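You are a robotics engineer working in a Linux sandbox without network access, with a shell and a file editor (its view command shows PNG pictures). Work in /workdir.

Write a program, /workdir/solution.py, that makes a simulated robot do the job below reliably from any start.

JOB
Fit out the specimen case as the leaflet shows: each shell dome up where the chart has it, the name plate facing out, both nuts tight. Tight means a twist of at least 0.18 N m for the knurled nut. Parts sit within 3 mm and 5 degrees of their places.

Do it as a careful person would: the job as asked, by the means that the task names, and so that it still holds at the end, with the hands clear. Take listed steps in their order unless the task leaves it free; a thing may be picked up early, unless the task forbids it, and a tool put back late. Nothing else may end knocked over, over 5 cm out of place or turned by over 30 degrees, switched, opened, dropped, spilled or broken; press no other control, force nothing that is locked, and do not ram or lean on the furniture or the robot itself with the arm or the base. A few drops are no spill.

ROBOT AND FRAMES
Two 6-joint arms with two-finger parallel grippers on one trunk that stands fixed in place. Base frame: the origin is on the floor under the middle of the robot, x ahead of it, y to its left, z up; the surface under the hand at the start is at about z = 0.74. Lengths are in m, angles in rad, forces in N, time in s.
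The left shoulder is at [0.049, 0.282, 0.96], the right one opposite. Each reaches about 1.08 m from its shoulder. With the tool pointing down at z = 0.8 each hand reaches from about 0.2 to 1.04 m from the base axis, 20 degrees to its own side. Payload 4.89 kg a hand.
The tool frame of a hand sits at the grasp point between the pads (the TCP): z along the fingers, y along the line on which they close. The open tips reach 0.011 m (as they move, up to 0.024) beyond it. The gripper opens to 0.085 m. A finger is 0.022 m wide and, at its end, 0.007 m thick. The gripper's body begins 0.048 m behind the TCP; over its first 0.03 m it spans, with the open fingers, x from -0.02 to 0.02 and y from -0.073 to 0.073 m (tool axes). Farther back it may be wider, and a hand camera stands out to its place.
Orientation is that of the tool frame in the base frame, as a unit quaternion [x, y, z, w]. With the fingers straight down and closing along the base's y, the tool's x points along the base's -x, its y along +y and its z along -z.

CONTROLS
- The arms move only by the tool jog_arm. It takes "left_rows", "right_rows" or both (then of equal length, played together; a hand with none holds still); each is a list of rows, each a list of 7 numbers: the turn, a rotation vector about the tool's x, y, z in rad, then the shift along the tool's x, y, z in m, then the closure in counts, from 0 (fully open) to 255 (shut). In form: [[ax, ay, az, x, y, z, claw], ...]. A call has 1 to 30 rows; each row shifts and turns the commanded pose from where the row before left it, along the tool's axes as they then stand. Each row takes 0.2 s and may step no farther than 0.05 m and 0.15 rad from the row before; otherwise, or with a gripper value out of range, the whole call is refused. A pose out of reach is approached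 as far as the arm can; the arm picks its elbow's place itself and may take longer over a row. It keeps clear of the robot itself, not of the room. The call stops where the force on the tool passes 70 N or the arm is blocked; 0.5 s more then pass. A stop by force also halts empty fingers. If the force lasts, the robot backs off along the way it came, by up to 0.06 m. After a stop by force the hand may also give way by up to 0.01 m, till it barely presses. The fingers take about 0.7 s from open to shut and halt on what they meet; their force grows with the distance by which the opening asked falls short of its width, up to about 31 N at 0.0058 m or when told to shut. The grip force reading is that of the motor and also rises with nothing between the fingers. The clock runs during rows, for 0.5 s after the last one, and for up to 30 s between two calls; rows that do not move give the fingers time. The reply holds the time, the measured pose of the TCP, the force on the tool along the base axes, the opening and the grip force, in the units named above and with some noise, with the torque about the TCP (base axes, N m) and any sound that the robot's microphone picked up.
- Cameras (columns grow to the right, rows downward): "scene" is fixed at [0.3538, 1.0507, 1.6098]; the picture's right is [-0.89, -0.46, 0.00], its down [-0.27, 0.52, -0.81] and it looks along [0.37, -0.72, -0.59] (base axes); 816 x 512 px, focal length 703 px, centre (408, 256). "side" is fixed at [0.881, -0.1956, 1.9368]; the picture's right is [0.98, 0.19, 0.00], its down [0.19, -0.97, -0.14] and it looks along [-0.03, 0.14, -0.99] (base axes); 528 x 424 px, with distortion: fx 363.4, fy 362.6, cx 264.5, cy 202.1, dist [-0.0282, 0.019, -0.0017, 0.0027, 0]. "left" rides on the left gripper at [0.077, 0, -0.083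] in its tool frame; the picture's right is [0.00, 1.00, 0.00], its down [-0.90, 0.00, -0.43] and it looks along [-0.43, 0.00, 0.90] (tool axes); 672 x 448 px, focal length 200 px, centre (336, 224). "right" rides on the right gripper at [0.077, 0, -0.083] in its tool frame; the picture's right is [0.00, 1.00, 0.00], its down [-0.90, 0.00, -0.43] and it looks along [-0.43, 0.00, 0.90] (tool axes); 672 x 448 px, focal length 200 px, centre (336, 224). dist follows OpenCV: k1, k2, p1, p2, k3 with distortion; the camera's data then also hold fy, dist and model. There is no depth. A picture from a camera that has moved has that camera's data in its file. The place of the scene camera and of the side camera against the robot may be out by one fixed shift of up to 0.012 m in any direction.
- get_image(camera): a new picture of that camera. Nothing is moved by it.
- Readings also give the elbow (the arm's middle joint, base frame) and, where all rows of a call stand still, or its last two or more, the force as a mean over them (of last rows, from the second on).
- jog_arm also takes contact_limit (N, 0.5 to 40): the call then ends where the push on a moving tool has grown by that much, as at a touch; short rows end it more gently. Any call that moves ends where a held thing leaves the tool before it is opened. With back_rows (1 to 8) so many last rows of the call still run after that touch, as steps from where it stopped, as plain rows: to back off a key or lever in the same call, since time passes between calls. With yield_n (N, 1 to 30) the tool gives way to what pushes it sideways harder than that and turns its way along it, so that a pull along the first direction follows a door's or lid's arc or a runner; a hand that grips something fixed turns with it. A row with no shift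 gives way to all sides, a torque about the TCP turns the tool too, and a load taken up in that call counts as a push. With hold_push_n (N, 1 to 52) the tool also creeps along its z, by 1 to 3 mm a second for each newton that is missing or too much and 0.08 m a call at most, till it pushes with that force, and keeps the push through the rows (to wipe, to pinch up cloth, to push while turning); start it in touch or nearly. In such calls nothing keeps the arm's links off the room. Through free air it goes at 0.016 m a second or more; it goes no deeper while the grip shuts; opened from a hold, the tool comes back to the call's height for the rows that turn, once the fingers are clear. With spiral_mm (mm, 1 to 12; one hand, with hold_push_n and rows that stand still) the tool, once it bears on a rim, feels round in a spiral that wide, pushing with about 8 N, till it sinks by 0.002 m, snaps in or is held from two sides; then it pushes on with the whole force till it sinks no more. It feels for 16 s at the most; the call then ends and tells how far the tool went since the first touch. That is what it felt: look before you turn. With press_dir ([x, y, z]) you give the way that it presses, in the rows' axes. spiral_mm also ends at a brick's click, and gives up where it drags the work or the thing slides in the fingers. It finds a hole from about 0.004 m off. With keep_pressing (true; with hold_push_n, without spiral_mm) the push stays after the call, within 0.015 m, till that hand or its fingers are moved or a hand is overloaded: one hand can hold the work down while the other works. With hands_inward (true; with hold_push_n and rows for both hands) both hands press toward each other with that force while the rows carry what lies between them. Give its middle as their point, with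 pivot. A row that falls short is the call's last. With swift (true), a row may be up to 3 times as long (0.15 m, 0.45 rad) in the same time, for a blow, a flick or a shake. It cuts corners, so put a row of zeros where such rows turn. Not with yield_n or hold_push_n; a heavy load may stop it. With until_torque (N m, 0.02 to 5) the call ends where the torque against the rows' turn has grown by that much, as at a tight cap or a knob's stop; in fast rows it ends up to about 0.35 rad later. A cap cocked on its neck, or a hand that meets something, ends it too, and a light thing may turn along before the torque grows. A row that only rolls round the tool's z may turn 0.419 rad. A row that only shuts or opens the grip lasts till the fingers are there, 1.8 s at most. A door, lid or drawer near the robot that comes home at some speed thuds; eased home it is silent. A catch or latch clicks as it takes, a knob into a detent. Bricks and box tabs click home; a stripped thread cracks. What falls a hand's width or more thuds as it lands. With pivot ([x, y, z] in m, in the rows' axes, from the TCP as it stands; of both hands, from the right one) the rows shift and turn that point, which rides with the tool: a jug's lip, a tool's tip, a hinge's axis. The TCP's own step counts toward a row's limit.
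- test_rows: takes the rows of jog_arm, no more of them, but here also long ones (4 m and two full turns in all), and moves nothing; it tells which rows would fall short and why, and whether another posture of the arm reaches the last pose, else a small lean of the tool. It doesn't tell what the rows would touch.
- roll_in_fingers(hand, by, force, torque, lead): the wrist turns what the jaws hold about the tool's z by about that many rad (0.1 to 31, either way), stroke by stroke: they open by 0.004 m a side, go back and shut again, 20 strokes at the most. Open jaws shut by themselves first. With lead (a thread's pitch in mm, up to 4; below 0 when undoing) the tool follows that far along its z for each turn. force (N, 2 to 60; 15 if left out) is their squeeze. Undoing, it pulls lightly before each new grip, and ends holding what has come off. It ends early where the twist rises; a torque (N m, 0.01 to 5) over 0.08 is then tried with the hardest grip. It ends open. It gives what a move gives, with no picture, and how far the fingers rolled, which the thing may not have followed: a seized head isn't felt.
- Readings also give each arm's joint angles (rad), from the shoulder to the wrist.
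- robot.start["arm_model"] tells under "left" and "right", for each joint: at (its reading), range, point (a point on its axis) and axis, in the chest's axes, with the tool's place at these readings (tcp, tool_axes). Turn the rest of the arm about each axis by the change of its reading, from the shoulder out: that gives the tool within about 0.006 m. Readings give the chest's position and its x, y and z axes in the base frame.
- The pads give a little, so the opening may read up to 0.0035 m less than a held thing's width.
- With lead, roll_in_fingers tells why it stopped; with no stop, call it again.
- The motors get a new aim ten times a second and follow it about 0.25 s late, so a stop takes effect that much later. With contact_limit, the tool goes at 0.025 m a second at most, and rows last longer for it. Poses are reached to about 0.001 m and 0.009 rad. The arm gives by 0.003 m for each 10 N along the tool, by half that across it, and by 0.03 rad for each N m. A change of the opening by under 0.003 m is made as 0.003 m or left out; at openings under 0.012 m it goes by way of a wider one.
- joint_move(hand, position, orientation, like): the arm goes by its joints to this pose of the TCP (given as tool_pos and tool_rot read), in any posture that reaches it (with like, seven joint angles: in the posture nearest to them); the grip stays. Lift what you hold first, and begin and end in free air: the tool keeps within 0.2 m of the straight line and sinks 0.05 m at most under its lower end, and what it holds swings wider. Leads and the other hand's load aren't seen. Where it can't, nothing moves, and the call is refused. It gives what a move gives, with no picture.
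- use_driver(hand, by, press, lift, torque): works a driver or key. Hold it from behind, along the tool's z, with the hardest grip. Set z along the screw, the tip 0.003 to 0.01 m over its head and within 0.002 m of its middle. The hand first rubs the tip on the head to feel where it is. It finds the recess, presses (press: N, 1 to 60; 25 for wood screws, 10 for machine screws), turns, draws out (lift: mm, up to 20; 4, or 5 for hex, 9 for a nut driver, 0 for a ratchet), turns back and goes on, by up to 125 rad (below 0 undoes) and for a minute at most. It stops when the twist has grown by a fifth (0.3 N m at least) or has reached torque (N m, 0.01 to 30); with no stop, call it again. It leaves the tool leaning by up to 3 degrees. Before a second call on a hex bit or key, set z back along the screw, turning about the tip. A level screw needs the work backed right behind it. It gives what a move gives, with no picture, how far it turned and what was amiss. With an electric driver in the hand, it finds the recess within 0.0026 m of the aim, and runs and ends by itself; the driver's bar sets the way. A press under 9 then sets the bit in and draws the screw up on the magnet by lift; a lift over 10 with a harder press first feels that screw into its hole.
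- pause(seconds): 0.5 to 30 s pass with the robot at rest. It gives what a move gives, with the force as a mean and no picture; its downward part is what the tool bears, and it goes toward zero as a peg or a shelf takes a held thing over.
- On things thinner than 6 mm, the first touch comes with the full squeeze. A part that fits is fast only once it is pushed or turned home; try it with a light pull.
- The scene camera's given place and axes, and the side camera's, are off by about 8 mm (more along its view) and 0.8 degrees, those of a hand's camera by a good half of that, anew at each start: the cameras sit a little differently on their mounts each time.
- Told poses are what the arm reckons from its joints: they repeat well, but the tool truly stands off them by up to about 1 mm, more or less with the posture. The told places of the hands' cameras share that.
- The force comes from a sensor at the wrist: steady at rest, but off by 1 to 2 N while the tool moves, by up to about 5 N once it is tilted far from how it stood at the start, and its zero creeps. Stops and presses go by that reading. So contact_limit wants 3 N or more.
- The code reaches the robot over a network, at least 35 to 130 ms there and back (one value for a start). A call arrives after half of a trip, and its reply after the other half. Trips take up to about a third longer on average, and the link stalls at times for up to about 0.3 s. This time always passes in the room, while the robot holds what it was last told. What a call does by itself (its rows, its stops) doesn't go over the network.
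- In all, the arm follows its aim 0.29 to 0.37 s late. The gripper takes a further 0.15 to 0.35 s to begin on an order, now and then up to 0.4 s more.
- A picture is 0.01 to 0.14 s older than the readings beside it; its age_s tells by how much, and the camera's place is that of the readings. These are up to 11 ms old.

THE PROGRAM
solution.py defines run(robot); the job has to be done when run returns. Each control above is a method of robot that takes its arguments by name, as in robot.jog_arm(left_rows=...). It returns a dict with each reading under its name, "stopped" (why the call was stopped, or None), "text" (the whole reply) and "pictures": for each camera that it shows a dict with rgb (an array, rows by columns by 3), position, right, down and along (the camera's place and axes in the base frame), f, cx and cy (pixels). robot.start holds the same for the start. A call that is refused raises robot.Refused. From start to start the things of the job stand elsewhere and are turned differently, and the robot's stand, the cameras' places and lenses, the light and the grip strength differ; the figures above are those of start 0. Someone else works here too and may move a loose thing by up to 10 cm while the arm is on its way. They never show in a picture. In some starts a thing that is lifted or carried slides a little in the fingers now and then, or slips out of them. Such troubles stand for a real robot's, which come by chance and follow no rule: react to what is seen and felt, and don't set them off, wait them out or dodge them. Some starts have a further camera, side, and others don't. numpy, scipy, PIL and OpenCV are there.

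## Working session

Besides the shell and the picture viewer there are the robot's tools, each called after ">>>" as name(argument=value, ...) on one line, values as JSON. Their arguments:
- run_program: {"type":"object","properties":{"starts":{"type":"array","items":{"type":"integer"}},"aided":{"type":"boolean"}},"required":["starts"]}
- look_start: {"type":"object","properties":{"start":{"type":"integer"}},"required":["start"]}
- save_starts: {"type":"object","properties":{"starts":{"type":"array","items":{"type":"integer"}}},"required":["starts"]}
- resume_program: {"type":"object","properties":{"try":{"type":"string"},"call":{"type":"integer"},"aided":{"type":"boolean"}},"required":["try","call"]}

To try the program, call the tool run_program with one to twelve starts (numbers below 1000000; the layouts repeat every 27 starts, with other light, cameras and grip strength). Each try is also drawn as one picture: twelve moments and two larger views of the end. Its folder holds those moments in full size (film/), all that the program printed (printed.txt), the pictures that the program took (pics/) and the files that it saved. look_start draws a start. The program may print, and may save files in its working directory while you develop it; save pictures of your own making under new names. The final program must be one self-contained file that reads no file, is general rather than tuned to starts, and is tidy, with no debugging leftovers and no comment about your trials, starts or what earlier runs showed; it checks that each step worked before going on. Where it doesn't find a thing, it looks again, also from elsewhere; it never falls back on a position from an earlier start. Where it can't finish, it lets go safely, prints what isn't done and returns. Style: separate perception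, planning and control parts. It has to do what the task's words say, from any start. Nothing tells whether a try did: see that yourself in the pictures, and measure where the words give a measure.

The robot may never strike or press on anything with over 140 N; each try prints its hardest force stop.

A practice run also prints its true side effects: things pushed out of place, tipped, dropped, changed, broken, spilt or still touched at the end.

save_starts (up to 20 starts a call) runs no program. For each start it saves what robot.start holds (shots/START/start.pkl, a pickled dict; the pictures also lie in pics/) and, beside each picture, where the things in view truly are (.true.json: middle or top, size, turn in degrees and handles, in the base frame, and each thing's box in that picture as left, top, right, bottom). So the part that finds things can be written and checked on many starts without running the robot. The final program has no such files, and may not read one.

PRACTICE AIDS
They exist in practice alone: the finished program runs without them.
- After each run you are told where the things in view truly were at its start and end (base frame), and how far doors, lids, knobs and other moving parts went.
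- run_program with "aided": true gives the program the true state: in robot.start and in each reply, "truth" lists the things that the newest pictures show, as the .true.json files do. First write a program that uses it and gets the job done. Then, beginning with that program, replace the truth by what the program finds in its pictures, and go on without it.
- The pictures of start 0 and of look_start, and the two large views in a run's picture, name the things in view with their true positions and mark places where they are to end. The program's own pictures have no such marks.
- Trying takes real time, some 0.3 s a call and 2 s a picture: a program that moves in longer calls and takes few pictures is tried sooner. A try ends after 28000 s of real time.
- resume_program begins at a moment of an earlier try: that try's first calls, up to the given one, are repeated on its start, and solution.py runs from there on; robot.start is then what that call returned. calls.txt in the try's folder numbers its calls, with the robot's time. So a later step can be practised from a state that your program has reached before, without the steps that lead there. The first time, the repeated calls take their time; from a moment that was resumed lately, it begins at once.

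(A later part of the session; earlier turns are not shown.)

```bash
cd /workdir/dev; cat src/a_base.py src/b_things.py
```

```text
"""Fits out the specimen case: dividers, shells, name plate, lid and nuts.

Parts of this file: geometry, the things of the job, perception, planning, control, the job.
Lengths are in metres and poses are 4 x 4 matrices in the base frame unless said otherwise.
"""
from dataclasses import dataclass, field

import cv2
import numpy as np
from scipy import ndimage
from scipy.optimize import linear_sum_assignment
from scipy.spatial.transform import Rotation

# ======================================================================================
# Geometry
# ======================================================================================

MM = 0.001
DEG = np.pi / 180
TABLE = 0.74
UP = np.array([0.0, 0.0, 1.0])


def turn(vector):
    return Rotation.from_rotvec(vector).as_matrix()


def turn_vector(rotation):
    return Rotation.from_matrix(rotation).as_rotvec()


def rigid(rotation=np.eye(3), position=(0, 0, 0)):
    pose = np.eye(4)
    pose[:3, :3], pose[:3, 3] = rotation, position
    return pose


def flat(x, y, yaw=0.0, z=0.0):
    """A level pose."""
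    return rigid(turn(yaw * UP), (x, y, z))


def nudge(step):
    """The pose of a small step: three shifts, then three turns."""
    return rigid(turn(step[3:]), step[:3])


def inverse(pose):
    return rigid(pose[:3, :3].T, -pose[:3, :3].T @ pose[:3, 3])


def apply(pose, points):
    return np.asarray(points) @ pose[:3, :3].T + pose[:3, 3]


def shifted(pose, shift):
    return rigid(pose[:3, :3], pose[:3, 3] + shift)


def raised(pose, height):
    return shifted(pose, height * UP)


def at_height(pose, z):
    return raised(pose, z - pose[2, 3])


def yaw_of(pose):
    return np.arctan2(pose[1, 0], pose[0, 0])


def wrap(angle, period=2 * np.pi):
    return (angle + period / 2) % period - period / 2


def distance(a, b):
    """The level distance between two poses."""
    return float(np.hypot(*(a[:2, 3] - b[:2, 3])))


# ======================================================================================
# The things of the job. Each has its frame in the middle of its underside, x along it.
# ======================================================================================


@dataclass
class Shape:
    """Sample points on the edges of a thing, and boxes that hide what is behind them."""
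    points: np.ndarray
    tangents: np.ndarray
    boxes: np.ndarray


def line(start, end, spacing=5.0):
    start, end = np.array(start, float), np.array(end, float)
    length = np.linalg.norm(end - start)
    count = max(2, round(length / spacing))
    share = (np.arange(count)[:, None] + 0.5) / count
    return start + share * (end - start), np.tile((end - start) / length, (count, 1))


def ring(centre, radius, count):
    angle = np.arange(count) * 2 * np.pi / count
    cos, sin = np.cos(angle), np.sin(angle)
    return np.array(centre) + radius * np.c_[cos, sin, 0 * cos], np.c_[-sin, cos, 0 * cos]


def shape_from_mm(edges, boxes=()):
    return Shape(np.vstack([e[0] for e in edges]) * MM, np.vstack([e[1] for e in edges]),
                 np.array(boxes, float).reshape(-1, 2, 3) * MM)


def case_shape():
    """The front, which bears the holder of the name plate, is at -y."""
    edges = []
    for s in (1, -1):
        edges += [line((-184, s * 79.5, 38), (184, s * 79.5, 38), 7),
                  line((s * 184, -79.5, 38), (s * 184, 79.5, 38), 6)]
        for z in (38, 8):
            edges += [line((x - 26, s * 68.5, z), (x + 26, s * 68.5, z), 8) for x in range(-130, 131, 65)]
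            edges += [line((s * 160, y - 28, z), (s * 160, y + 28, z), 7) for y in (-35, 35)]
        for x in SHORT_SLOTS_MM:
            edges.append(line((x - 2, s * 73, 38), (x + 2, s * 73, 38)))
            for side in (x - 3, x + 3):
                edges += [line((side, s * 69.5, 38), (side, s * 72, 38)),
                          line((side, s * 68.5, 35), (side, s * 68.5, 11), 8)]
        edges.append(line((s * 164.5, -2, 38), (s * 164.5, 2, 38)))
        for side in (-3, 3):
            edges += [line((s * 161, side, 38), (s * 163.5, side, 38)),
                      line((s * 160, side, 35), (s * 160, side, 11), 8)]
    walls = [((-184, 68.5, 0), (184, 79.5, 38)), ((-184, -79.5, 0), (184, -68.5, 38)),
             ((160, -79.5, 0), (184, 79.5, 38)), ((-184, -79.5, 0), (-160, 79.5, 38))]
    return shape_from_mm(edges, walls)


def lid_shape():
    edges = [ring((0, 0, 24.5), 11, 24)]
    for s in (1, -1):
        edges += [line((-181.5, s * y, 7.9), (181.5, s * y, 7.9), 8) for y in (67.5, 77.5)]
        edges += [line((x, s * 68.5, 7.9), (x, s * 76.5, 7.9), 2) for x in (-181.5, 181.5)]
        edges += [ring((s * 174, 0, 4.4), 7.8, 24), ring((s * 174, 0, 4.4), 3.5, 12)]
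    rails = [((-181.5, 67.5, 0), (181.5, 77.5, 7.9)), ((-181.5, -77.5, 0), (181.5, -67.5, 7.9))]
    return shape_from_mm(edges, rails)


def strip_shape(length, thickness, height, notches=()):
    """A divider or the name plate, standing on its edge; its top face is what is looked for."""
    half, side = length / 2, thickness / 2
    ends = [-half] + [x + d for x in notches for d in (-3, 3)] + [half]
    edges = [line((x, -side + 0.8, height), (x, side - 0.8, height), 0.6) for x in ends]
    edges += [line((x, -side + 0.8, 0), (x, side - 0.8, 0), 1.2) for x in (-half, half)]
    for start, end in zip(ends[::2], ends[1::2]):
        edges += [line((start + 1, y, height), (end - 1, y, height), 3) for y in (-side, side)]
    return shape_from_mm(edges, [((-half, -side, 0), (half, side, height))])


def nut_shape():
    return shape_from_mm([ring((0, 0, 14), 12, 32), ring((0, 0, 14), 3.25, 16)])


SHORT_SLOTS_MM = (-97.5, -32.5, 32.5, 97.5)
CASE, LID, NUT = case_shape(), lid_shape(), nut_shape()
LONG_DIVIDER = strip_shape(328, 5, 26, SHORT_SLOTS_MM)
SHORT_DIVIDER = strip_shape(145, 5, 26)
PLATE = strip_shape(60, 4, 28)

CASE_HALF = np.array([184, 79.5]) * MM
CASE_FLOOR, CASE_TOP, STUD_TOP = 8 * MM, 38 * MM, 54 * MM
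STUD_X = 174 * MM
DIVIDER_HEIGHT, PLATE_HEIGHT, NUT_HEIGHT = 26 * MM, 28 * MM, 14 * MM

# How the parts stand in their rack, whose x runs along the long divider. The plate's text faces its -y.
RACK_LONG = flat(0, 0, 0, 8 * MM)
RACK_SHORTS = [flat(x * MM, -106 * MM, -90 * DEG, 8 * MM) for x in (-6.5, 35.5, 77.5, 119.5)]
RACK_PLATE = flat(-70.5 * MM, -105 * MM, -90 * DEG, 8 * MM)

# Where the parts belong, in the frame of the case.
SEAT_LONG = flat(0, 0, 0, CASE_FLOOR)
SEAT_SHORTS = [flat(x * MM, 0, 90 * DEG, CASE_FLOOR) for x in SHORT_SLOTS_MM]
SEAT_PLATE = flat(0, -82 * MM, 0, 6 * MM)
SEAT_LID = flat(0, 0, 0, CASE_TOP)


@dataclass(frozen=True)
class Shell:
    """Sizes in mm; the colour is lightness, redness and yellowness against the table."""
    name: str
    length: float
    width: float
    height: float
    colour: tuple
    arms: int = 0

    @property
    def oblong(self):
        return self.length > 1.2 * self.width

    def outline(self, scale=1.0, count=60):
        angle = np.arange(count) * 2 * np.pi / count
        swell = 0.82 + 0.20 * np.cos(self.arms * angle) if self.arms else 1.0
        return np.c_[self.length * np.cos(angle) * swell, self.width * np.sin(angle) * swell] * scale * MM / 2


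SHELLS = {shell.name: shell for shell in (
    Shell("fan scallop", 36, 36, 12, (0.2, 0.25, -0.09)),
    Shell("young paua", 48, 34, 14, (-0.55, -1.3, -0.92)),
    Shell("rock mussel", 50, 24, 14, (-0.82, -0.27, -0.84)),
    Shell("ribbed cockle", 33, 33, 16, (0.36, -0.05, -0.06)),
    Shell("sea urchin", 36, 36, 21, (-0.33, -0.27, 0.1)),
    Shell("spotted cowrie", 40, 27, 19, (-0.7, 0.21, 0.38)),
    Shell("turban snail", 32, 32, 24, (-1.25, -0.06, -0.02)),
    Shell("violet snail", 31, 31, 21, (-0.42, 0.27, -0.64)),
    Shell("cushion star", 42, 42, 12, (-0.38, 0.42, 0.8), arms=5),
    Shell("wedge clam", 44, 30, 14, (0.0, -0.02, 0.62)))}

# The chart, as seen from the front of the case: back row, then front row.
CHART = (("fan scallop", "young paua", "rock mussel", "ribbed cockle", "sea urchin"),
         ("spotted cowrie", "turban snail", "violet snail", "cushion star", "wedge clam"))


def solid(x0, x1, y0, y1, height):
    """A plain block, in mm: the room that a thing takes up."""
    return Shape(np.zeros((0, 3)), np.zeros((0, 3)), np.array([[(x0, y0, 0), (x1, y1, height)]]) * MM)


CASE_BULK = solid(-184, 184, -86, 86, 38)
LID_BULK = solid(-182, 182, -78, 78, 25)
RACK_BULK = solid(-100, 150, -180, 25, 12)
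NUT_BULK = solid(-13, 13, -13, 13, 16)
```

```bash
cd /workdir/dev; cat src/c_see.py
```

```text
# ======================================================================================
# Perception
# ======================================================================================

CAMERA_AXES = np.array([[0, 1, 0], [-0.9026, 0, -0.4304], [-0.4304, 0, 0.9026]]).T
CAMERA_MOUNT = rigid(Rotation.from_matrix(CAMERA_AXES).as_matrix(), (0.0769, 0, -0.0832))

FINGER_HALF_WIDTH = 11 * MM

# Standard deviations that tell a fit what may change: three shifts, then three turns.
ON_TABLE = np.array([0.02, 0.02, 0, 0, 0, 0.1])
ROUND_ON_TABLE = np.array([0.02, 0.02, 0, 0, 0, 0])
MOUNT_ERROR = np.array([0.005, 0.005, 0.005, 0.012, 0.012, 0.012])


def tip_reach(gap):
    """How far the fingertips stand beyond the TCP at an opening."""
    return np.interp(gap / MM, (0, 18, 28, 45, 65, 85), (23.7, 24.1, 23.3, 21.7, 17.4, 10.5)) * MM


class Camera:
    """A hand camera: its pose in the tool frame, which calibration corrects."""

    def __init__(self):
        self.mount = CAMERA_MOUNT.copy()


class View:
    """One picture of a hand camera, with the pose of the tool that took it."""

    def __init__(self, picture, camera, tcp, gap):
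        axes = Rotation.from_matrix(np.array([picture[k] for k in ("right", "down", "along")]).T)
        self.tool = rigid(axes.as_matrix() @ CAMERA_MOUNT[:3, :3].T, tcp)
        self.camera = camera
        self.rgb = np.asarray(picture["rgb"], np.float32)
        self.focal, self.centre = picture["f"], np.array([picture["cx"], picture["cy"]])
        self.clear = self._clear_of_gripper(gap)

    @property
    def pose(self):
        return self.tool @ self.camera.mount

    def project(self, points, pose=None):
        local = apply(inverse(self.pose if pose is None else pose), points)
        return local[..., :2] / np.maximum(local[..., 2:], 1e-3) * self.focal + self.centre

    def sees(self, pixels):
        size = np.array(self.clear.shape[::-1]) - 1
        column, row = np.moveaxis(np.clip(np.round(pixels), 0, size).astype(int), -1, 0)
        return self.clear[row, column]

    def sample(self, pixels, image=None):
        pixels = np.clip(pixels, -9, 9999).astype(np.float32)
        return cv2.remap(self.rgb if image is None else image, pixels[..., 0], pixels[..., 1],
                         cv2.INTER_CUBIC, borderMode=cv2.BORDER_REPLICATE)

    def _clear_of_gripper(self, gap):
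        """The pixels that show the room: the gripper is what is black and joins the lower border."""
        dark = cv2.blur(self.rgb.max(axis=2), (3, 3)) < 48
        tip_row = self.project((FINGER_HALF_WIDTH, 0, tip_reach(gap)), self.camera.mount)[1]
        dark[:int(tip_row)] = False
        labels, _ = ndimage.label(ndimage.binary_opening(dark, np.ones((3, 3))))
        hidden = np.isin(labels, labels[-3][labels[-3] > 0]).astype(np.uint8)
        for side in (1, -1):
            corners = [(x, side * (gap / 2 + y), tip_reach(gap) - z)
                       for x in (-0.0115, 0.0115) for y in (-0.001, 0.009) for z in (0, 0.045)]
            outline = cv2.convexHull(self.project(corners, self.camera.mount).astype(np.int32))
            cv2.fillConvexPoly(hidden, outline, 1)
        clear = cv2.dilate(hidden, np.ones((9, 9))) == 0
        clear[:4], clear[-4:], clear[:, :4], clear[:, -4:] = False, False, False, False
        return clear

    def table_colour(self):
        """The commonest colour on the table, as logarithms."""
        grid = Grid((0.62, -0.62), (1.02, 0.62), 8 * MM)
        pixels = self.project(grid.points(TABLE))
        colours = np.log(np.maximum(self.sample(pixels)[self.sees(pixels)], 0) + 8)
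        colour = np.median(colours, axis=0)
        for _ in range(3):
            tint = colours - colour
            off = np.ptp(tint, axis=1) + 0.3 * abs(tint.mean(axis=1))
            colour = np.median(colours[off <= np.quantile(off, 0.4)], axis=0)
        return colour


class Grid:
    """A level raster: rows run along y and columns along x."""

    def __init__(self, low, high, step):
        self.low, self.step = np.array(low, float), step
        self.xs, self.ys = (np.arange(a, b, step) for a, b in zip(low, high))

    @classmethod
    def around(cls, pose, half, step):
        return cls(pose[:2, 3] - half, pose[:2, 3] + half + step / 2, step)

    def points(self, z):
        x, y = np.meshgrid(self.xs, self.ys)
        return np.dstack([x, y, np.full_like(x, z)])

    def place(self, row, column):
        return self.low + self.step * np.array([column, row])


def top_down(view, grid, z):
    """The picture laid on a level plane: colours as logarithms against the table's, and where it is valid."""
    pixels = view.project(grid.points(z))
    colours = np.log(np.maximum(view.sample(pixels), 0) + 8) - view.table_colour()
    return colours.astype(np.float32), view.sees(pixels)


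def redness(colours):
    return colours[..., 0] - colours[..., 1]


def yellowness(colours):
    return (colours[..., 0] + colours[..., 1]) / 2 - colours[..., 2]


def edge_field(colours, valid):
    """Edges as complex numbers: twice their direction as the angle, and a strength that saturates."""
    smooth = cv2.GaussianBlur(colours, (0, 0), 0.7)
    slope = cv2.Sobel(smooth, -1, 1, 0) + 1j * cv2.Sobel(smooth, -1, 0, 1)
    doubled = -(slope ** 2).sum(axis=2)
    return doubled / (abs(doubled) + 0.25) * ndimage.binary_erosion(valid, iterations=2)


# ---- Finding things roughly: a pattern of edges and colour is slid over the top-down picture.


@dataclass
class Pattern:
    height: float
    edges: list
    tint: object
    tinted: list
    plain: list


def box_points(x0, x1, y0, y1):
    x, y = np.meshgrid(np.arange(x0, x1 + 0.1, 2.0), np.arange(y0, y1 + 0.1, 2.0))
    return np.c_[x.ravel(), y.ravel()] * MM


def top_edges(shape, pose, height):
    points = apply(pose, shape.points)
    on_top = (abs(points[:, 2] - height) < 4 * MM) & (abs(shape.tangents[:, 2]) < 0.5)
    return np.c_[points[on_top, :2], (shape.tangents @ pose[:3, :3].T)[on_top, :2]]


CASE_PATTERN = Pattern(
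    CASE_TOP, [top_edges(CASE, np.eye(4), CASE_TOP)], redness,
    [box_points(-182, 182, y, y + 8) for y in (-78, 70)] + [box_points(x, x + 20, -70, 70) for x in (-182, 162)],
    [box_points(-120, 120, -30, 30)])
LID_PATTERN = Pattern(
    8 * MM, [top_edges(LID, np.eye(4), 8 * MM)], redness,
    [box_points(-180, 180, y, y + 6) for y in (-75.5, 69.5)],
    [box_points(-180, 180, y, y + 4) for y in (-88, -61, 57, 84)]
    + [box_points(x, x + 20, y, y + 6) for x in (-206, 186) for y in (-75.5, 69.5)])
RACK_PATTERN = Pattern(
    34 * MM, [top_edges(LONG_DIVIDER, RACK_LONG, 34 * MM)]
    + [top_edges(SHORT_DIVIDER, pose, 34 * MM) for pose in RACK_SHORTS], yellowness,
    [box_points(-160, 160, -2, 2), box_points(-70, 110, -150, -20)],
    [box_points(-170, -130, -170, -50), box_points(-100, 130, -240, -205)])


def stamp(points, weights, yaw, step):
    """Weighted points, turned by the yaw, as a kernel."""
    cells = points @ turn(yaw * UP)[:2, :2].T / step
    half = int(abs(cells).max()) + 3
    kernel = np.zeros((2 * half + 1, 2 * half + 1), np.float32)
    column, row = (np.round(cells).astype(int) + half).T
    np.add.at(kernel, (row, column), weights)
    return cv2.GaussianBlur(kernel, (0, 0), 0.8)


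def slide_pattern(pattern, views, grid, yaws, blank=(), ground=TABLE):
    """The pose in which the pattern matches best, and how well (about 1 for a clear match)."""
    edges, tint, count = 0, 0, 1e-6
    for view in views:
        colours, valid = top_down(view, grid, ground + pattern.height)
        points = grid.points(ground + pattern.height).reshape(-1, 3)
        valid &= ~hidden_behind(points, view.pose[:3, 3], blank, -3 * MM).reshape(valid.shape)
        edges = edges + edge_field(colours, valid)
        tint = tint + np.clip(pattern.tint(colours) / 0.3, 0, 1) * valid
        count = count + valid
    layers = [(layer / count).astype(np.float32) for layer in (edges.real, edges.imag, tint)]
    outline, tinted, plain = (np.vstack(part) for part in (pattern.edges, pattern.tinted, pattern.plain))
    patches = np.vstack([tinted, plain])
    signs = np.r_[np.full(len(tinted), 1 / len(tinted)), np.full(len(plain), -1 / len(plain))]
    best = (-np.inf, None)
    for yaw in yaws:
        doubled = 2 * (np.arctan2(outline[:, 3], outline[:, 2]) + yaw)
        kernels = [stamp(outline[:, :2], part(doubled) / len(outline), yaw, grid.step) for part in (np.cos, np.sin)]
        kernels.append(stamp(patches, 0.5 * signs, yaw, grid.step))
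        score = sum(cv2.filter2D(layer, -1, kernel, borderType=cv2.BORDER_CONSTANT)
                    for layer, kernel in zip(layers, kernels))
        cell = np.unravel_index(score.argmax(), score.shape)
        if score[cell] > best[0]:
            best = (float(score[cell]), flat(*grid.place(*cell), yaw, ground))
    return best[1], best[0]


def find_pattern(pattern, views, yaw, blank=()):
    """Searches the whole table for a thing that is turned by about that yaw."""
    table = Grid((0.5, -0.8), (1.15, 0.6), 4 * MM)
    pose, _ = slide_pattern(pattern, views, table, yaw + np.arange(-36, 37, 2) * DEG, blank)
    near = Grid.around(pose, 0.27, 1.5 * MM)
    return slide_pattern(pattern, views, near, yaw_of(pose) + np.arange(-2, 2.1, 0.5) * DEG, blank)


# ---- Finding things exactly: their edges are fitted to the edges in the pictures.


@dataclass(eq=False)
class Body:
    """A shape at a pose; `freedom` holds how far a fit may move it, in its own frame."""
    shape: Shape
    pose: np.ndarray
    freedom: np.ndarray = field(default_factory=lambda: np.zeros(6))
    support: float = 0.0
    seen: int = 0


def hidden_behind(points, eye, bodies, inset=0.4 * MM):
    hidden = np.zeros(len(points), bool)
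    for body in bodies:
        local = apply(inverse(body.pose), points)
        ray = apply(inverse(body.pose), eye) - local + 1e-12
        for low, high in body.shape.boxes:
            first, second = (low + inset - local) / ray, (high - inset - local) / ray
            enter, leave = np.minimum(first, second).max(axis=1), np.maximum(first, second).min(axis=1)
            hidden |= (enter < leave) & (leave > 0) & (enter < 1)
    return hidden


def measure_edges(view, body, bodies, reach):
    """For each visible edge point: its index, the edge found across it, the normal and a weight."""
    points = apply(body.pose, body.shape.points)
    pixels = view.project(points)
    along = view.project(points + body.shape.tangents @ body.pose[:3, :3].T * 1e-4) - pixels
    along /= np.linalg.norm(along, axis=1, keepdims=True) + 1e-12
    index = np.flatnonzero(view.sees(pixels) & ~hidden_behind(points, view.pose[:3, 3], bodies))
    if not len(index):
        return index, np.zeros((0, 2)), np.zeros((0, 2)), np.zeros(0)
    pixels, along = pixels[index], along[index]
    normal = np.c_[-along[:, 1], along[:, 0]]
    offsets = np.arange(-reach - 1, reach + 1.01, 0.25)
    profile = sum(view.sample(pixels[:, None] + offsets[:, None] * normal[:, None] + k * along[:, None])
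                  for k in (-1, 0, 1)) / 3
    change = profile[:, 6:] - profile[:, :-6]
    strength, offsets = np.linalg.norm(change, axis=2), offsets[4:-4]
    before, middle, after = strength[:, :-2], strength[:, 1:-1], strength[:, 2:]
    merit = np.sqrt(middle) * (middle >= before) * (middle > after) * np.exp(-0.5 * (offsets / reach) ** 2)
    pick = (np.arange(len(index)), merit.argmax(axis=1))
    before, middle, after = before[pick], middle[pick], after[pick]
    offset = offsets[pick[1]] + 0.125 * (before - after) / np.minimum(before - 2 * middle + after, -1e-6)
    weight = np.clip(middle / 50, 0, 1) * (middle > 8) * (merit[pick] > 0)
    brighter = np.where(change[:, 1:-1][pick].sum(axis=1) > 0, 1, -1)
    return index, pixels + np.clip(offset, -reach, reach)[:, None] * normal, normal * brighter[:, None], weight


def solve_robustly(misfit, weights, size, scale):
    """Gauss-Newton with a Cauchy loss; the unknowns are scaled so that each has a prior of 0 +- 1."""
    unknowns = np.zeros(size)
    for _ in range(2):
        errors = misfit(unknowns)
        slopes = np.column_stack([(misfit(unknowns + 1e-3 * unit) - errors) / 1e-3 for unit in np.eye(size)])
        step = np.zeros(size)
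        for _ in range(8):
            trust = weights / (1 + ((errors + slopes @ step) / scale) ** 2) / 0.5 ** 2
            step = -np.linalg.solve(slopes.T * trust @ slopes + np.eye(size), slopes.T * trust @ errors + unknowns)
        unknowns = unknowns + step
    return unknowns


def fit(bodies, views, reaches=(4, 2.5, 1.5, 1.5), remount=False):
    """Moves the free bodies (and, with remount, the views' camera) until their edges match the pictures."""
    free = [body for body in bodies if body.freedom.any()]
    scales = np.concatenate([body.freedom for body in free] + [MOUNT_ERROR * remount, [0.2]])
    used = np.flatnonzero(scales)

    def unpack(unknowns):
        steps = np.zeros(len(scales))
        steps[used] = unknowns * scales[used]
        poses = [body.pose @ nudge(steps[6 * k:6 * k + 6]) for k, body in enumerate(free)]
        return poses, nudge(steps[-7:-1]), steps[-1]

    for reach in reaches:
        found = [(k, view, *measure_edges(view, body, bodies, reach)) for k, body in enumerate(free) for view in views]

        def misfits(unknowns):
            poses, correction, bloom = unpack(unknowns)
            return [((view.project(apply(poses[k], free[k].shape.points[index]), view.pose @ correction) - edge)
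                     * normal).sum(axis=1) + bloom for k, view, index, edge, normal, _ in found]

        weights = np.concatenate([entry[-1] for entry in found])
        unknowns = solve_robustly(lambda u: np.concatenate(misfits(u)), weights, len(used), reach / 4)
        errors = misfits(unknowns)
        poses, correction, _ = unpack(unknowns)
        for k, body in enumerate(free):
            matched = np.concatenate([(abs(error) < 0.7) & (entry[-1] > 0)
                                      for error, entry in zip(errors, found) if entry[0] == k])
            body.pose, body.seen, body.support = poses[k], len(matched), matched.sum() / max(len(matched), 1)
        if remount:
            views[0].camera.mount = views[0].camera.mount @ correction


def end_shift(view, strip, limit):
    """How far along its length a strip lies from its pose, judged by the end that points to the camera."""
    (start, _, _), (_, _, top) = strip.shape.boxes[0]
    step, inside, band = 0.25 * MM, 48, 8
    along = start + np.arange(-limit - band * step, limit + inside * step, step)
    points = np.stack([np.c_[along, np.full((len(along), 2), (y, top))] for y in (-MM, 0, MM)])
    pixels = view.project(apply(strip.pose, points))
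    colours, seen = view.sample(pixels).mean(axis=0), view.sees(pixels).all(axis=0)
    best = (0.0, 0.0)
    for k in range(band, len(along) - inside):
        if seen[k - band:k + inside].all():
            body = colours[k + 4:k + inside]
            merit = (np.linalg.norm(colours[k:k + band].mean(axis=0) - colours[k - band:k].mean(axis=0))
                     - 2 * np.linalg.norm(body - body.mean(axis=0), axis=1).max())
            best = max(best, (merit, along[k] - start))
    return best[1]


def case_in_one_view(view, rough):
    """The case as a camera that is not calibrated shows it, or None."""
    near, yaws = Grid.around(rough, 0.25, 2 * MM), yaw_of(rough) + np.arange(-3, 3.1, 1) * DEG
    best = None
    for lift in (0, -5, 5, -10, 10):
        pose, _ = slide_pattern(CASE_PATTERN, [view], near, yaws, ground=TABLE + lift * MM)
        case = Body(CASE, pose, np.array([0.01, 0.01, 0.005, 0.015, 0.015, 0.03]))
        fit([case], [view], (5, 4, 3, 2, 1.5))
        if distance(case.pose, rough) < 0.05 and case.support > (best.support if best else 0.65):
            best = case
        if best and best.support > 0.85:
            break
    return best


def calibrate(views, rough):
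    """Corrects the views' camera against the case, whose rough pose is given. Returns the fitted case."""
    camera, case, targets = views[0].camera, Body(CASE, rough, ON_TABLE), {}

    def misfit(unknowns):
        pose, mount = rough @ nudge(unknowns[:6] * ON_TABLE), CAMERA_MOUNT @ nudge(unknowns[6:] * MOUNT_ERROR)
        return np.concatenate([(view.project(apply(pose, points), view.tool @ mount) - pixels).ravel()
                               for view, (points, pixels) in targets.items()])

    for view in views + views:
        alone = view not in targets and case_in_one_view(view, case.pose)
        if alone:
            pixels = view.project(apply(alone.pose, CASE.points))
            targets[view] = CASE.points[view.sees(pixels)], pixels[view.sees(pixels)]
            unknowns = solve_robustly(misfit, 0.01, 12, 3.0)
            case.pose = rough @ nudge(unknowns[:6] * ON_TABLE)
            camera.mount = CAMERA_MOUNT @ nudge(unknowns[6:] * MOUNT_ERROR)
    if len(targets) >= 3:
        fit([case], views, (3, 2, 1.5, 1.5), remount=True)
    return case
```

```bash
cd /workdir/dev; cat src/d_shells.py src/e_plan.py src/f_ctl.py
```

```text
# ---- Shells and nuts.


def appearance(colours):
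    return np.stack([colours.mean(axis=-1), redness(colours), yellowness(colours)], axis=-1)


def disc(inner, outer, step):
    half = int(outer / step)
    radius = np.hypot(*np.mgrid[-half:half + 1, -half:half + 1]) * step
    kernel = ((radius >= inner) & (radius <= outer)).astype(np.float32)
    return kernel / kernel.sum()


def mean_over(image, kernel):
    return cv2.filter2D(image.astype(np.float32), -1, kernel, borderType=cv2.BORDER_CONSTANT)


def colour_match(looks, shell):
    """Near 1 where the colour is the shell's, allowing for shade and for paler or deeper tints."""
    colour = np.array(shell.colour)
    spread = np.array([0.16, 0.04, 0.04]) + np.array([0.2, 0.2, 0.2]) * abs(colour) + 0.08 * np.hypot(*colour[1:])
    return np.exp(-0.25 * (((looks - colour) / spread) ** 2).sum(axis=-1))


def bare_table(looks):
    return (abs(looks[..., 0] + 0.1) < 0.35) & (abs(looks[..., 1]) < 0.06) & (abs(looks[..., 2] - 0.02) < 0.09)


def find_shells(views, shells, blank):
    """Rough places and scores of the shells that lie on the table, by name."""
    grid = Grid((0.56, -0.7), (1.12, 0.7), 2 * MM)
    core, halo = disc(0, 10 * MM, grid.step), disc(28 * MM, 35 * MM, grid.step)
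    points = grid.points(TABLE + 8 * MM)
    scores, count = np.zeros((len(shells), *points.shape[:2])), 0.4
    for view in views:
        colours, valid = top_down(view, grid, TABLE + 8 * MM)
        valid &= ~hidden_behind(points.reshape(-1, 3), view.pose[:3, 3], blank, -3 * MM).reshape(valid.shape)
        looks = appearance(np.log(mean_over(np.exp(colours), core).clip(1e-3)))
        alone = mean_over(bare_table(appearance(cv2.blur(colours, (3, 3)))) & valid, halo)
        alone /= np.maximum(mean_over(valid, halo), 0.4)
        weight = (mean_over(valid, core) > 0.95) * np.minimum(1, 0.3 / np.linalg.norm(points - view.pose[:3, 3], axis=2))
        scores += [weight * alone * ndimage.maximum_filter(colour_match(looks, shell), 3) for shell in shells]
        count = count + weight
    scores = ndimage.gaussian_filter(scores / count, (0, 2, 2))
    best = scores.max(axis=0)
    cells = np.argwhere((best == ndimage.maximum_filter(best, 25)) & (best > 0.08))
    table = ndimage.maximum_filter(scores, (1, 7, 7))[:, cells[:, 0], cells[:, 1]]
    return {shells[k].name: (flat(*grid.place(*cells[j]), 0, TABLE), table[k, j])
            for k, j in zip(*linear_sum_assignment(-table)) if table[k, j] > 0.08}


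def shell_pattern(shell):
    colour = np.array(shell.colour) * (0.5, 1, 1)

    def tint(colours):
        looks = appearance(cv2.GaussianBlur(colours, (0, 0), 1.0)) * (0.5, 1, 1)
        along = looks @ colour / (colour @ colour)
        across = np.linalg.norm(looks - along[..., None] * colour, axis=-1) / np.linalg.norm(colour)
        return 0.5 * (along - 0.7 * across)

    outline = shell.outline()
    tangents = np.roll(outline, -1, axis=0) - np.roll(outline, 1, axis=0)
    return Pattern(0.3 * shell.height * MM, [np.c_[outline, tangents]], tint,
                   [shell.outline(scale, 120) for scale in (0.6, 0.7, 0.8, 0.87, 0.94)],
                   [shell.outline(scale, 120) for scale in (1.06, 1.13, 1.2)])


def locate_shell(view, shell, rough, radius):
    """The pose of a shell that lies within that radius of the rough one, and the score of the match."""
    pattern, ground = shell_pattern(shell), rough[2, 3]
    period = 360 / shell.arms if shell.arms else 180 if shell.oblong else 1
    grid = Grid.around(rough, radius + 32 * MM, 1.2 * MM)
    pose, _ = slide_pattern(pattern, [view], grid, np.arange(0, period, 8) * DEG, ground=ground)
    yaws = yaw_of(pose) + np.arange(-6, 6.1, 1.5) * DEG if period > 1 else [0]
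    return slide_pattern(pattern, [view], Grid.around(pose, 36 * MM, 0.5 * MM), yaws, ground=ground)


NUT_PATTERN = Pattern(
    NUT_HEIGHT, [top_edges(NUT, np.eye(4), NUT_HEIGHT)], yellowness,
    [ring((0, 0, 0), radius * MM, 40)[0][:, :2] for radius in (6, 8, 10, 12)],
    [ring((0, 0, 0), radius * MM, 60)[0][:, :2] for radius in (22, 26)])


def find_nuts(views, blank):
    """Rough places of what looks like a nut on the table, the likeliest first."""
    grid, blank, places = Grid((0.58, -0.85), (1.08, 0.45), 1.5 * MM), list(blank), []
    for _ in range(4):
        pose, score = slide_pattern(NUT_PATTERN, views, grid, [0], blank)
        if score < 0.5:
            break
        places.append(pose)
        blank.append(Body(NUT_BULK, pose))
    return places


def holder_shows(views, case_pose):
    """Whether the foot of the brass holder lies before the wall at -y of that pose."""
    holder = np.array([(x, -84, 3) for x in range(-24, 25, 2)]) * MM
    beside = np.array([(s * x, -84, 3) for x in range(50, 76, 2) for s in (1, -1)]) * MM
    votes = []
    for view in views:
        eye = apply(inverse(case_pose), view.pose[:3, 3])
        pixels = [view.project(apply(case_pose, points)) for points in (holder, beside)]
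        if eye[1] < -0.085 and min(view.sees(p).mean() for p in pixels) > 0.9:
            tints = [np.median(yellowness(np.log(np.maximum(view.sample(p[None]), 0) + 8))) for p in pixels]
            votes.append(tints[0] - tints[1])
    return bool(votes) and np.median(votes) > 0.25


# ======================================================================================
# Planning
# ======================================================================================

SIDES = {"left": 1, "right": -1}
TOOL_DOWN = np.diag([-1.0, 1.0, -1.0])
OPEN = 0.085
CLEAR_Z = TABLE + 0.09
CAMERA_BACK = CAMERA_MOUNT[0, 3]


def tool_pose(x, y, z, yaw=0.0, lean=0.0):
    """Fingers down. At yaw 0 they close along y and the camera is on the robot's side; a lean points them ahead."""
    return rigid(turn(yaw * UP) @ turn((0, -lean, 0)) @ TOOL_DOWN, (x, y, z))


def tool_yaw(pose):
    return np.arctan2(-pose[0, 1], pose[1, 1])


def shoulder(side):
    return np.array([0.06, 0.42 * SIDES[side], 0.96])


def within_reach(side, pose):
    """Whether the upper arm and the forearm together span the way to the wrist, and the wrist can roll so far."""
    wrist = pose[:3, 3] - 0.242 * pose[:3, 2] - shoulder(side)
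    bearing = np.arctan2(wrist[1], wrist[0]) + SIDES[side] * np.arcsin(0.134 / max(np.hypot(*wrist[:2]), 0.14))
    outward, sideways = turn(bearing * UP).T[:2]
    offset = np.cross(pose[:3, 2], sideways)
    span = wrist - 0.1 * offset / np.linalg.norm(offset)
    return np.hypot(span @ outward, span[2]) < 0.804 and abs(tool_yaw(pose) - bearing) < 165 * DEG


def pulled_in(side, pose):
    """The pose, moved toward the shoulder as far as reach demands."""
    inward = np.r_[shoulder(side)[:2] - pose[:2, 3], 0]
    for share in np.arange(0, 0.5, 0.002):
        if within_reach(side, shifted(pose, share * inward)):
            return shifted(pose, share * inward)
    return pose


def look_pose(side, place, height, yaw=0.0):
    """The camera about that high over the place."""
    x, y = place[:2, 3] + CAMERA_BACK * np.array([np.cos(yaw), np.sin(yaw)])
    return pulled_in(side, tool_pose(x, y, TABLE + height + CAMERA_MOUNT[2, 3], yaw))


def grip_at(x, y, z, yaw, lean, gap):
    """The tool in a thing's frame, with the lowest edge of its fingertips at that height."""
    tips = tool_pose(x, y, z + FINGER_HALF_WIDTH * abs(np.sin(lean)), yaw, lean)
    return shifted(tips, -tip_reach(gap) * tips[:3, 2])


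def squared(pose, yaw=-90 * DEG):
    """The pose of a thing that looks the same from both ends, taken the way round that is nearer to the yaw."""
    return pose if abs(wrap(yaw_of(pose) - yaw)) <= 90 * DEG else pose @ flat(0, 0, np.pi)


def first_in_reach(side, grips, poses, lift=0.02):
    """The first grip with which the hand reaches the thing in all these poses, and a little above them."""
    for grip in grips:
        if all(within_reach(side, raised(pose @ grip, height)) for pose in poses for height in (0, lift)):
            return grip
    return None


LEANS = np.arange(0, 36, 3) * DEG


def knob_grips():
    """For a squared lid."""
    return [grip_at(0, 0, 7 * MM, 90 * DEG, lean, 22 * MM) for lean in LEANS]


def wall_grips():
    """For the near wall of a squared case, left of its middle."""
    return [grip_at(x * MM, -74 * MM, 22 * MM, 0, lean, 11 * MM) for lean in LEANS for x in (-52, -72)]


def lid_parking(case_start, case_now):
    """A place for the lid behind the case, on the ground that the case has left free."""
    start, now = squared(case_start), squared(case_now)
    corners = np.array([(x, -0.078, 0) for x in (-0.182, 0.182)])
    for share in np.arange(0.5, 1.001, 0.02):
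        place = flat(*((1 - share) * now[:2, 3] + share * start[:2, 3]),
                     (1 - share) * yaw_of(now) + share * yaw_of(start), TABLE)
        if apply(inverse(now) @ place, corners)[:, 1].min() > 0.1:
            break
    return place


def between(start, end, share):
    """A pose on the way; the yaw goes the plain way, never round the back."""
    yaws = tool_yaw(start), tool_yaw(end)
    first, last = (turn(-yaw * UP) @ pose[:3, :3] for yaw, pose in zip(yaws, (start, end)))
    rotation = turn((yaws[0] + share * (yaws[1] - yaws[0])) * UP) @ first @ turn(share * turn_vector(first.T @ last))
    return rigid(rotation, start[:3, 3] + share * (end[:3, 3] - start[:3, 3]))


def way_through(poses, step):
    """The poses, with more between them, so that no step is longer than the rows of a jog may be."""
    way = [poses[0]]
    for start, end in zip(poses, poses[1:]):
        angle = abs(tool_yaw(end) - tool_yaw(start)) + np.arccos(np.clip(start[:3, 2] @ end[:3, 2], -1, 1))
        count = int(max(np.linalg.norm(end[:3, 3] - start[:3, 3]) / step, angle / min(0.14, 4 * step))) + 1
        way += [between(start, end, (k + 1) / count) for k in range(count)]
    return way


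def over_the_top(side, start, end, z=CLEAR_Z):
    """Up, across above all that stands on the table, and down to the end."""
    rise = [pulled_in(side, at_height(start, max(z, start[2, 3])))]
    if start[2, 3] < z and distance(start, rise[0]) > 0:
        rise.insert(0, pulled_in(side, raised(start, 0.02)))
    return rise + [pulled_in(side, at_height(end, max(z, end[2, 3]))), end]


def misalignment(part, seat, half_length):
    """How far the lower corners of a part stand from their places, along it and across it."""
    ends = np.array([(-half_length, 0, 0), (half_length, 0, 0)])
    return abs(apply(inverse(seat) @ part, ends) - ends)[:, :2].max(axis=0)


def levelled(pose):
    return flat(pose[0, 3], pose[1, 3], yaw_of(pose), pose[2, 3])


# ======================================================================================
# Control
# ======================================================================================


class Trouble(Exception):
    """A step didn't work."""


class Hand:
    """One arm with its gripper and camera. Jogs are relative, so the commanded pose is tracked in `aim`."""

    DEAD_BAND = np.array([0.0007] * 3 + [0.006] * 3)

    def __init__(self, robot, side):
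        self.robot, self.side, self.camera = robot, side, Camera()
        self.random = np.random.default_rng(0)
        self._read(robot.start)
        self.aim, self.opening = self.pose, self.gap

    def _read(self, reply):
        rotation = Rotation.from_quat(reply[f"{self.side}_tool_rot"]).as_matrix()
        self.pose = rigid(rotation, reply[f"{self.side}_tool_pos"])
        self.gap = reply[f"{self.side}_finger_gap"]
        self.force = np.array(reply[f"{self.side}_ft_force"])

    def offset_from(self, pose):
        """The measured pose less the given one: three shifts and three turns, in the base's axes."""
        return np.r_[self.pose[:3, 3] - pose[:3, 3], turn_vector(self.pose[:3, :3] @ pose[:3, :3].T)]

    def _mend_aim(self, offset):
        self.aim = rigid(turn(offset[3:]) @ self.aim[:3, :3], self.aim[:3, 3] + offset[:3])

    def _jog(self, way, **options):
        """Plays a way that begins at the aim. Returns why it was stopped, or None."""
        claw = int(np.clip(round((0.0853 - self.opening) / 0.000333), 0, 255))
        steps = [inverse(start) @ end for start, end in zip(way, way[1:])]
        rows = [[*map(float, turn_vector(step[:3, :3])), *map(float, step[:3, 3]), claw] for step in steps]
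        reply = self.robot.jog_arm(**{f"{self.side}_rows": rows}, **options)
        self._read(reply)
        self.aim = way[-1]
        if reply["stopped"]:
            passed = way_through(way, 0.0005)
            self.aim = min(passed, key=lambda pose: np.linalg.norm(self.offset_from(pose) * (1, 1, 1, .1, .1, .1)))
        offset = self.offset_from(self.aim)
        self._mend_aim(offset - np.clip(offset, -self.DEAD_BAND, self.DEAD_BAND))
        return reply["stopped"]

    def move(self, *poses, step=0.04, **options):
        """Goes through the poses in straight lines. Returns why it was stopped, or None."""
        way = way_through([self.aim, *poses], step)[1:]
        for first in range(0, len(way), 28):
            stopped = self._jog([self.aim] + way[first:first + 28], **options)
            if stopped:
                return stopped
        return None

    def go(self, *poses, step=0.04):
        """A move through free air, which nothing should stop."""
        stopped = self.move(*poses, step=step)
        if stopped:
            raise Trouble(f"the {self.side} hand was stopped: {stopped}")

    def travel(self, pose, z=CLEAR_Z, step=0.04):
        self.go(*over_the_top(self.side, self.aim, pose, z), step=step)

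    def touch(self, pose, limit=4.0):
        """Feels its way toward the pose. Returns how far short of it the hand ended."""
        stopped = self.move(pose, step=0.004, contact_limit=limit)
        return float(np.linalg.norm(self.offset_from(pose)[:3])) if stopped else 0.0

    def settle(self, pose, shift=0.3 * MM, angle=0.005):
        """Comes closer to the pose than the arm's smallest step, by approaching anew in each way that reads off."""
        outward = np.r_[pose[:2, 3] - shoulder(self.side)[:2], 0]
        outward /= np.linalg.norm(outward)
        ways = np.array([[*outward, 0, 0, 0], [*np.cross(UP, outward), 0, 0, 0], [0, 0, 0, *UP]])
        self.go(pose)
        for attempt in range(24):
            errors = ways @ self.offset_from(pose)
            off = abs(errors) > np.array([shift, shift, angle]) * (1 + attempt / 24)
            if not off.any():
                return
            self._mend_aim(0.3 * (errors * off) @ ways)
            detour = self.random.uniform(1, 1.3, 3) * (-0.005, self.random.choice((-0.005, 0.005)), 0.05)
            detour = (detour * off * (1, 1, self.random.choice((-1, 1)))) @ ways
            aside = rigid(turn(detour[3:]) @ pose[:3, :3], pose[:3, 3] + detour[:3])
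            self.go(aside, aside, pose)

    def set_opening(self, opening):
        self.opening = opening
        self._jog([self.aim, self.aim])

    def look(self):
        picture = self.robot.get_image(camera=self.side)["pictures"][self.side]
        return View(picture, self.camera, self.pose[:3, 3], self.gap)
```

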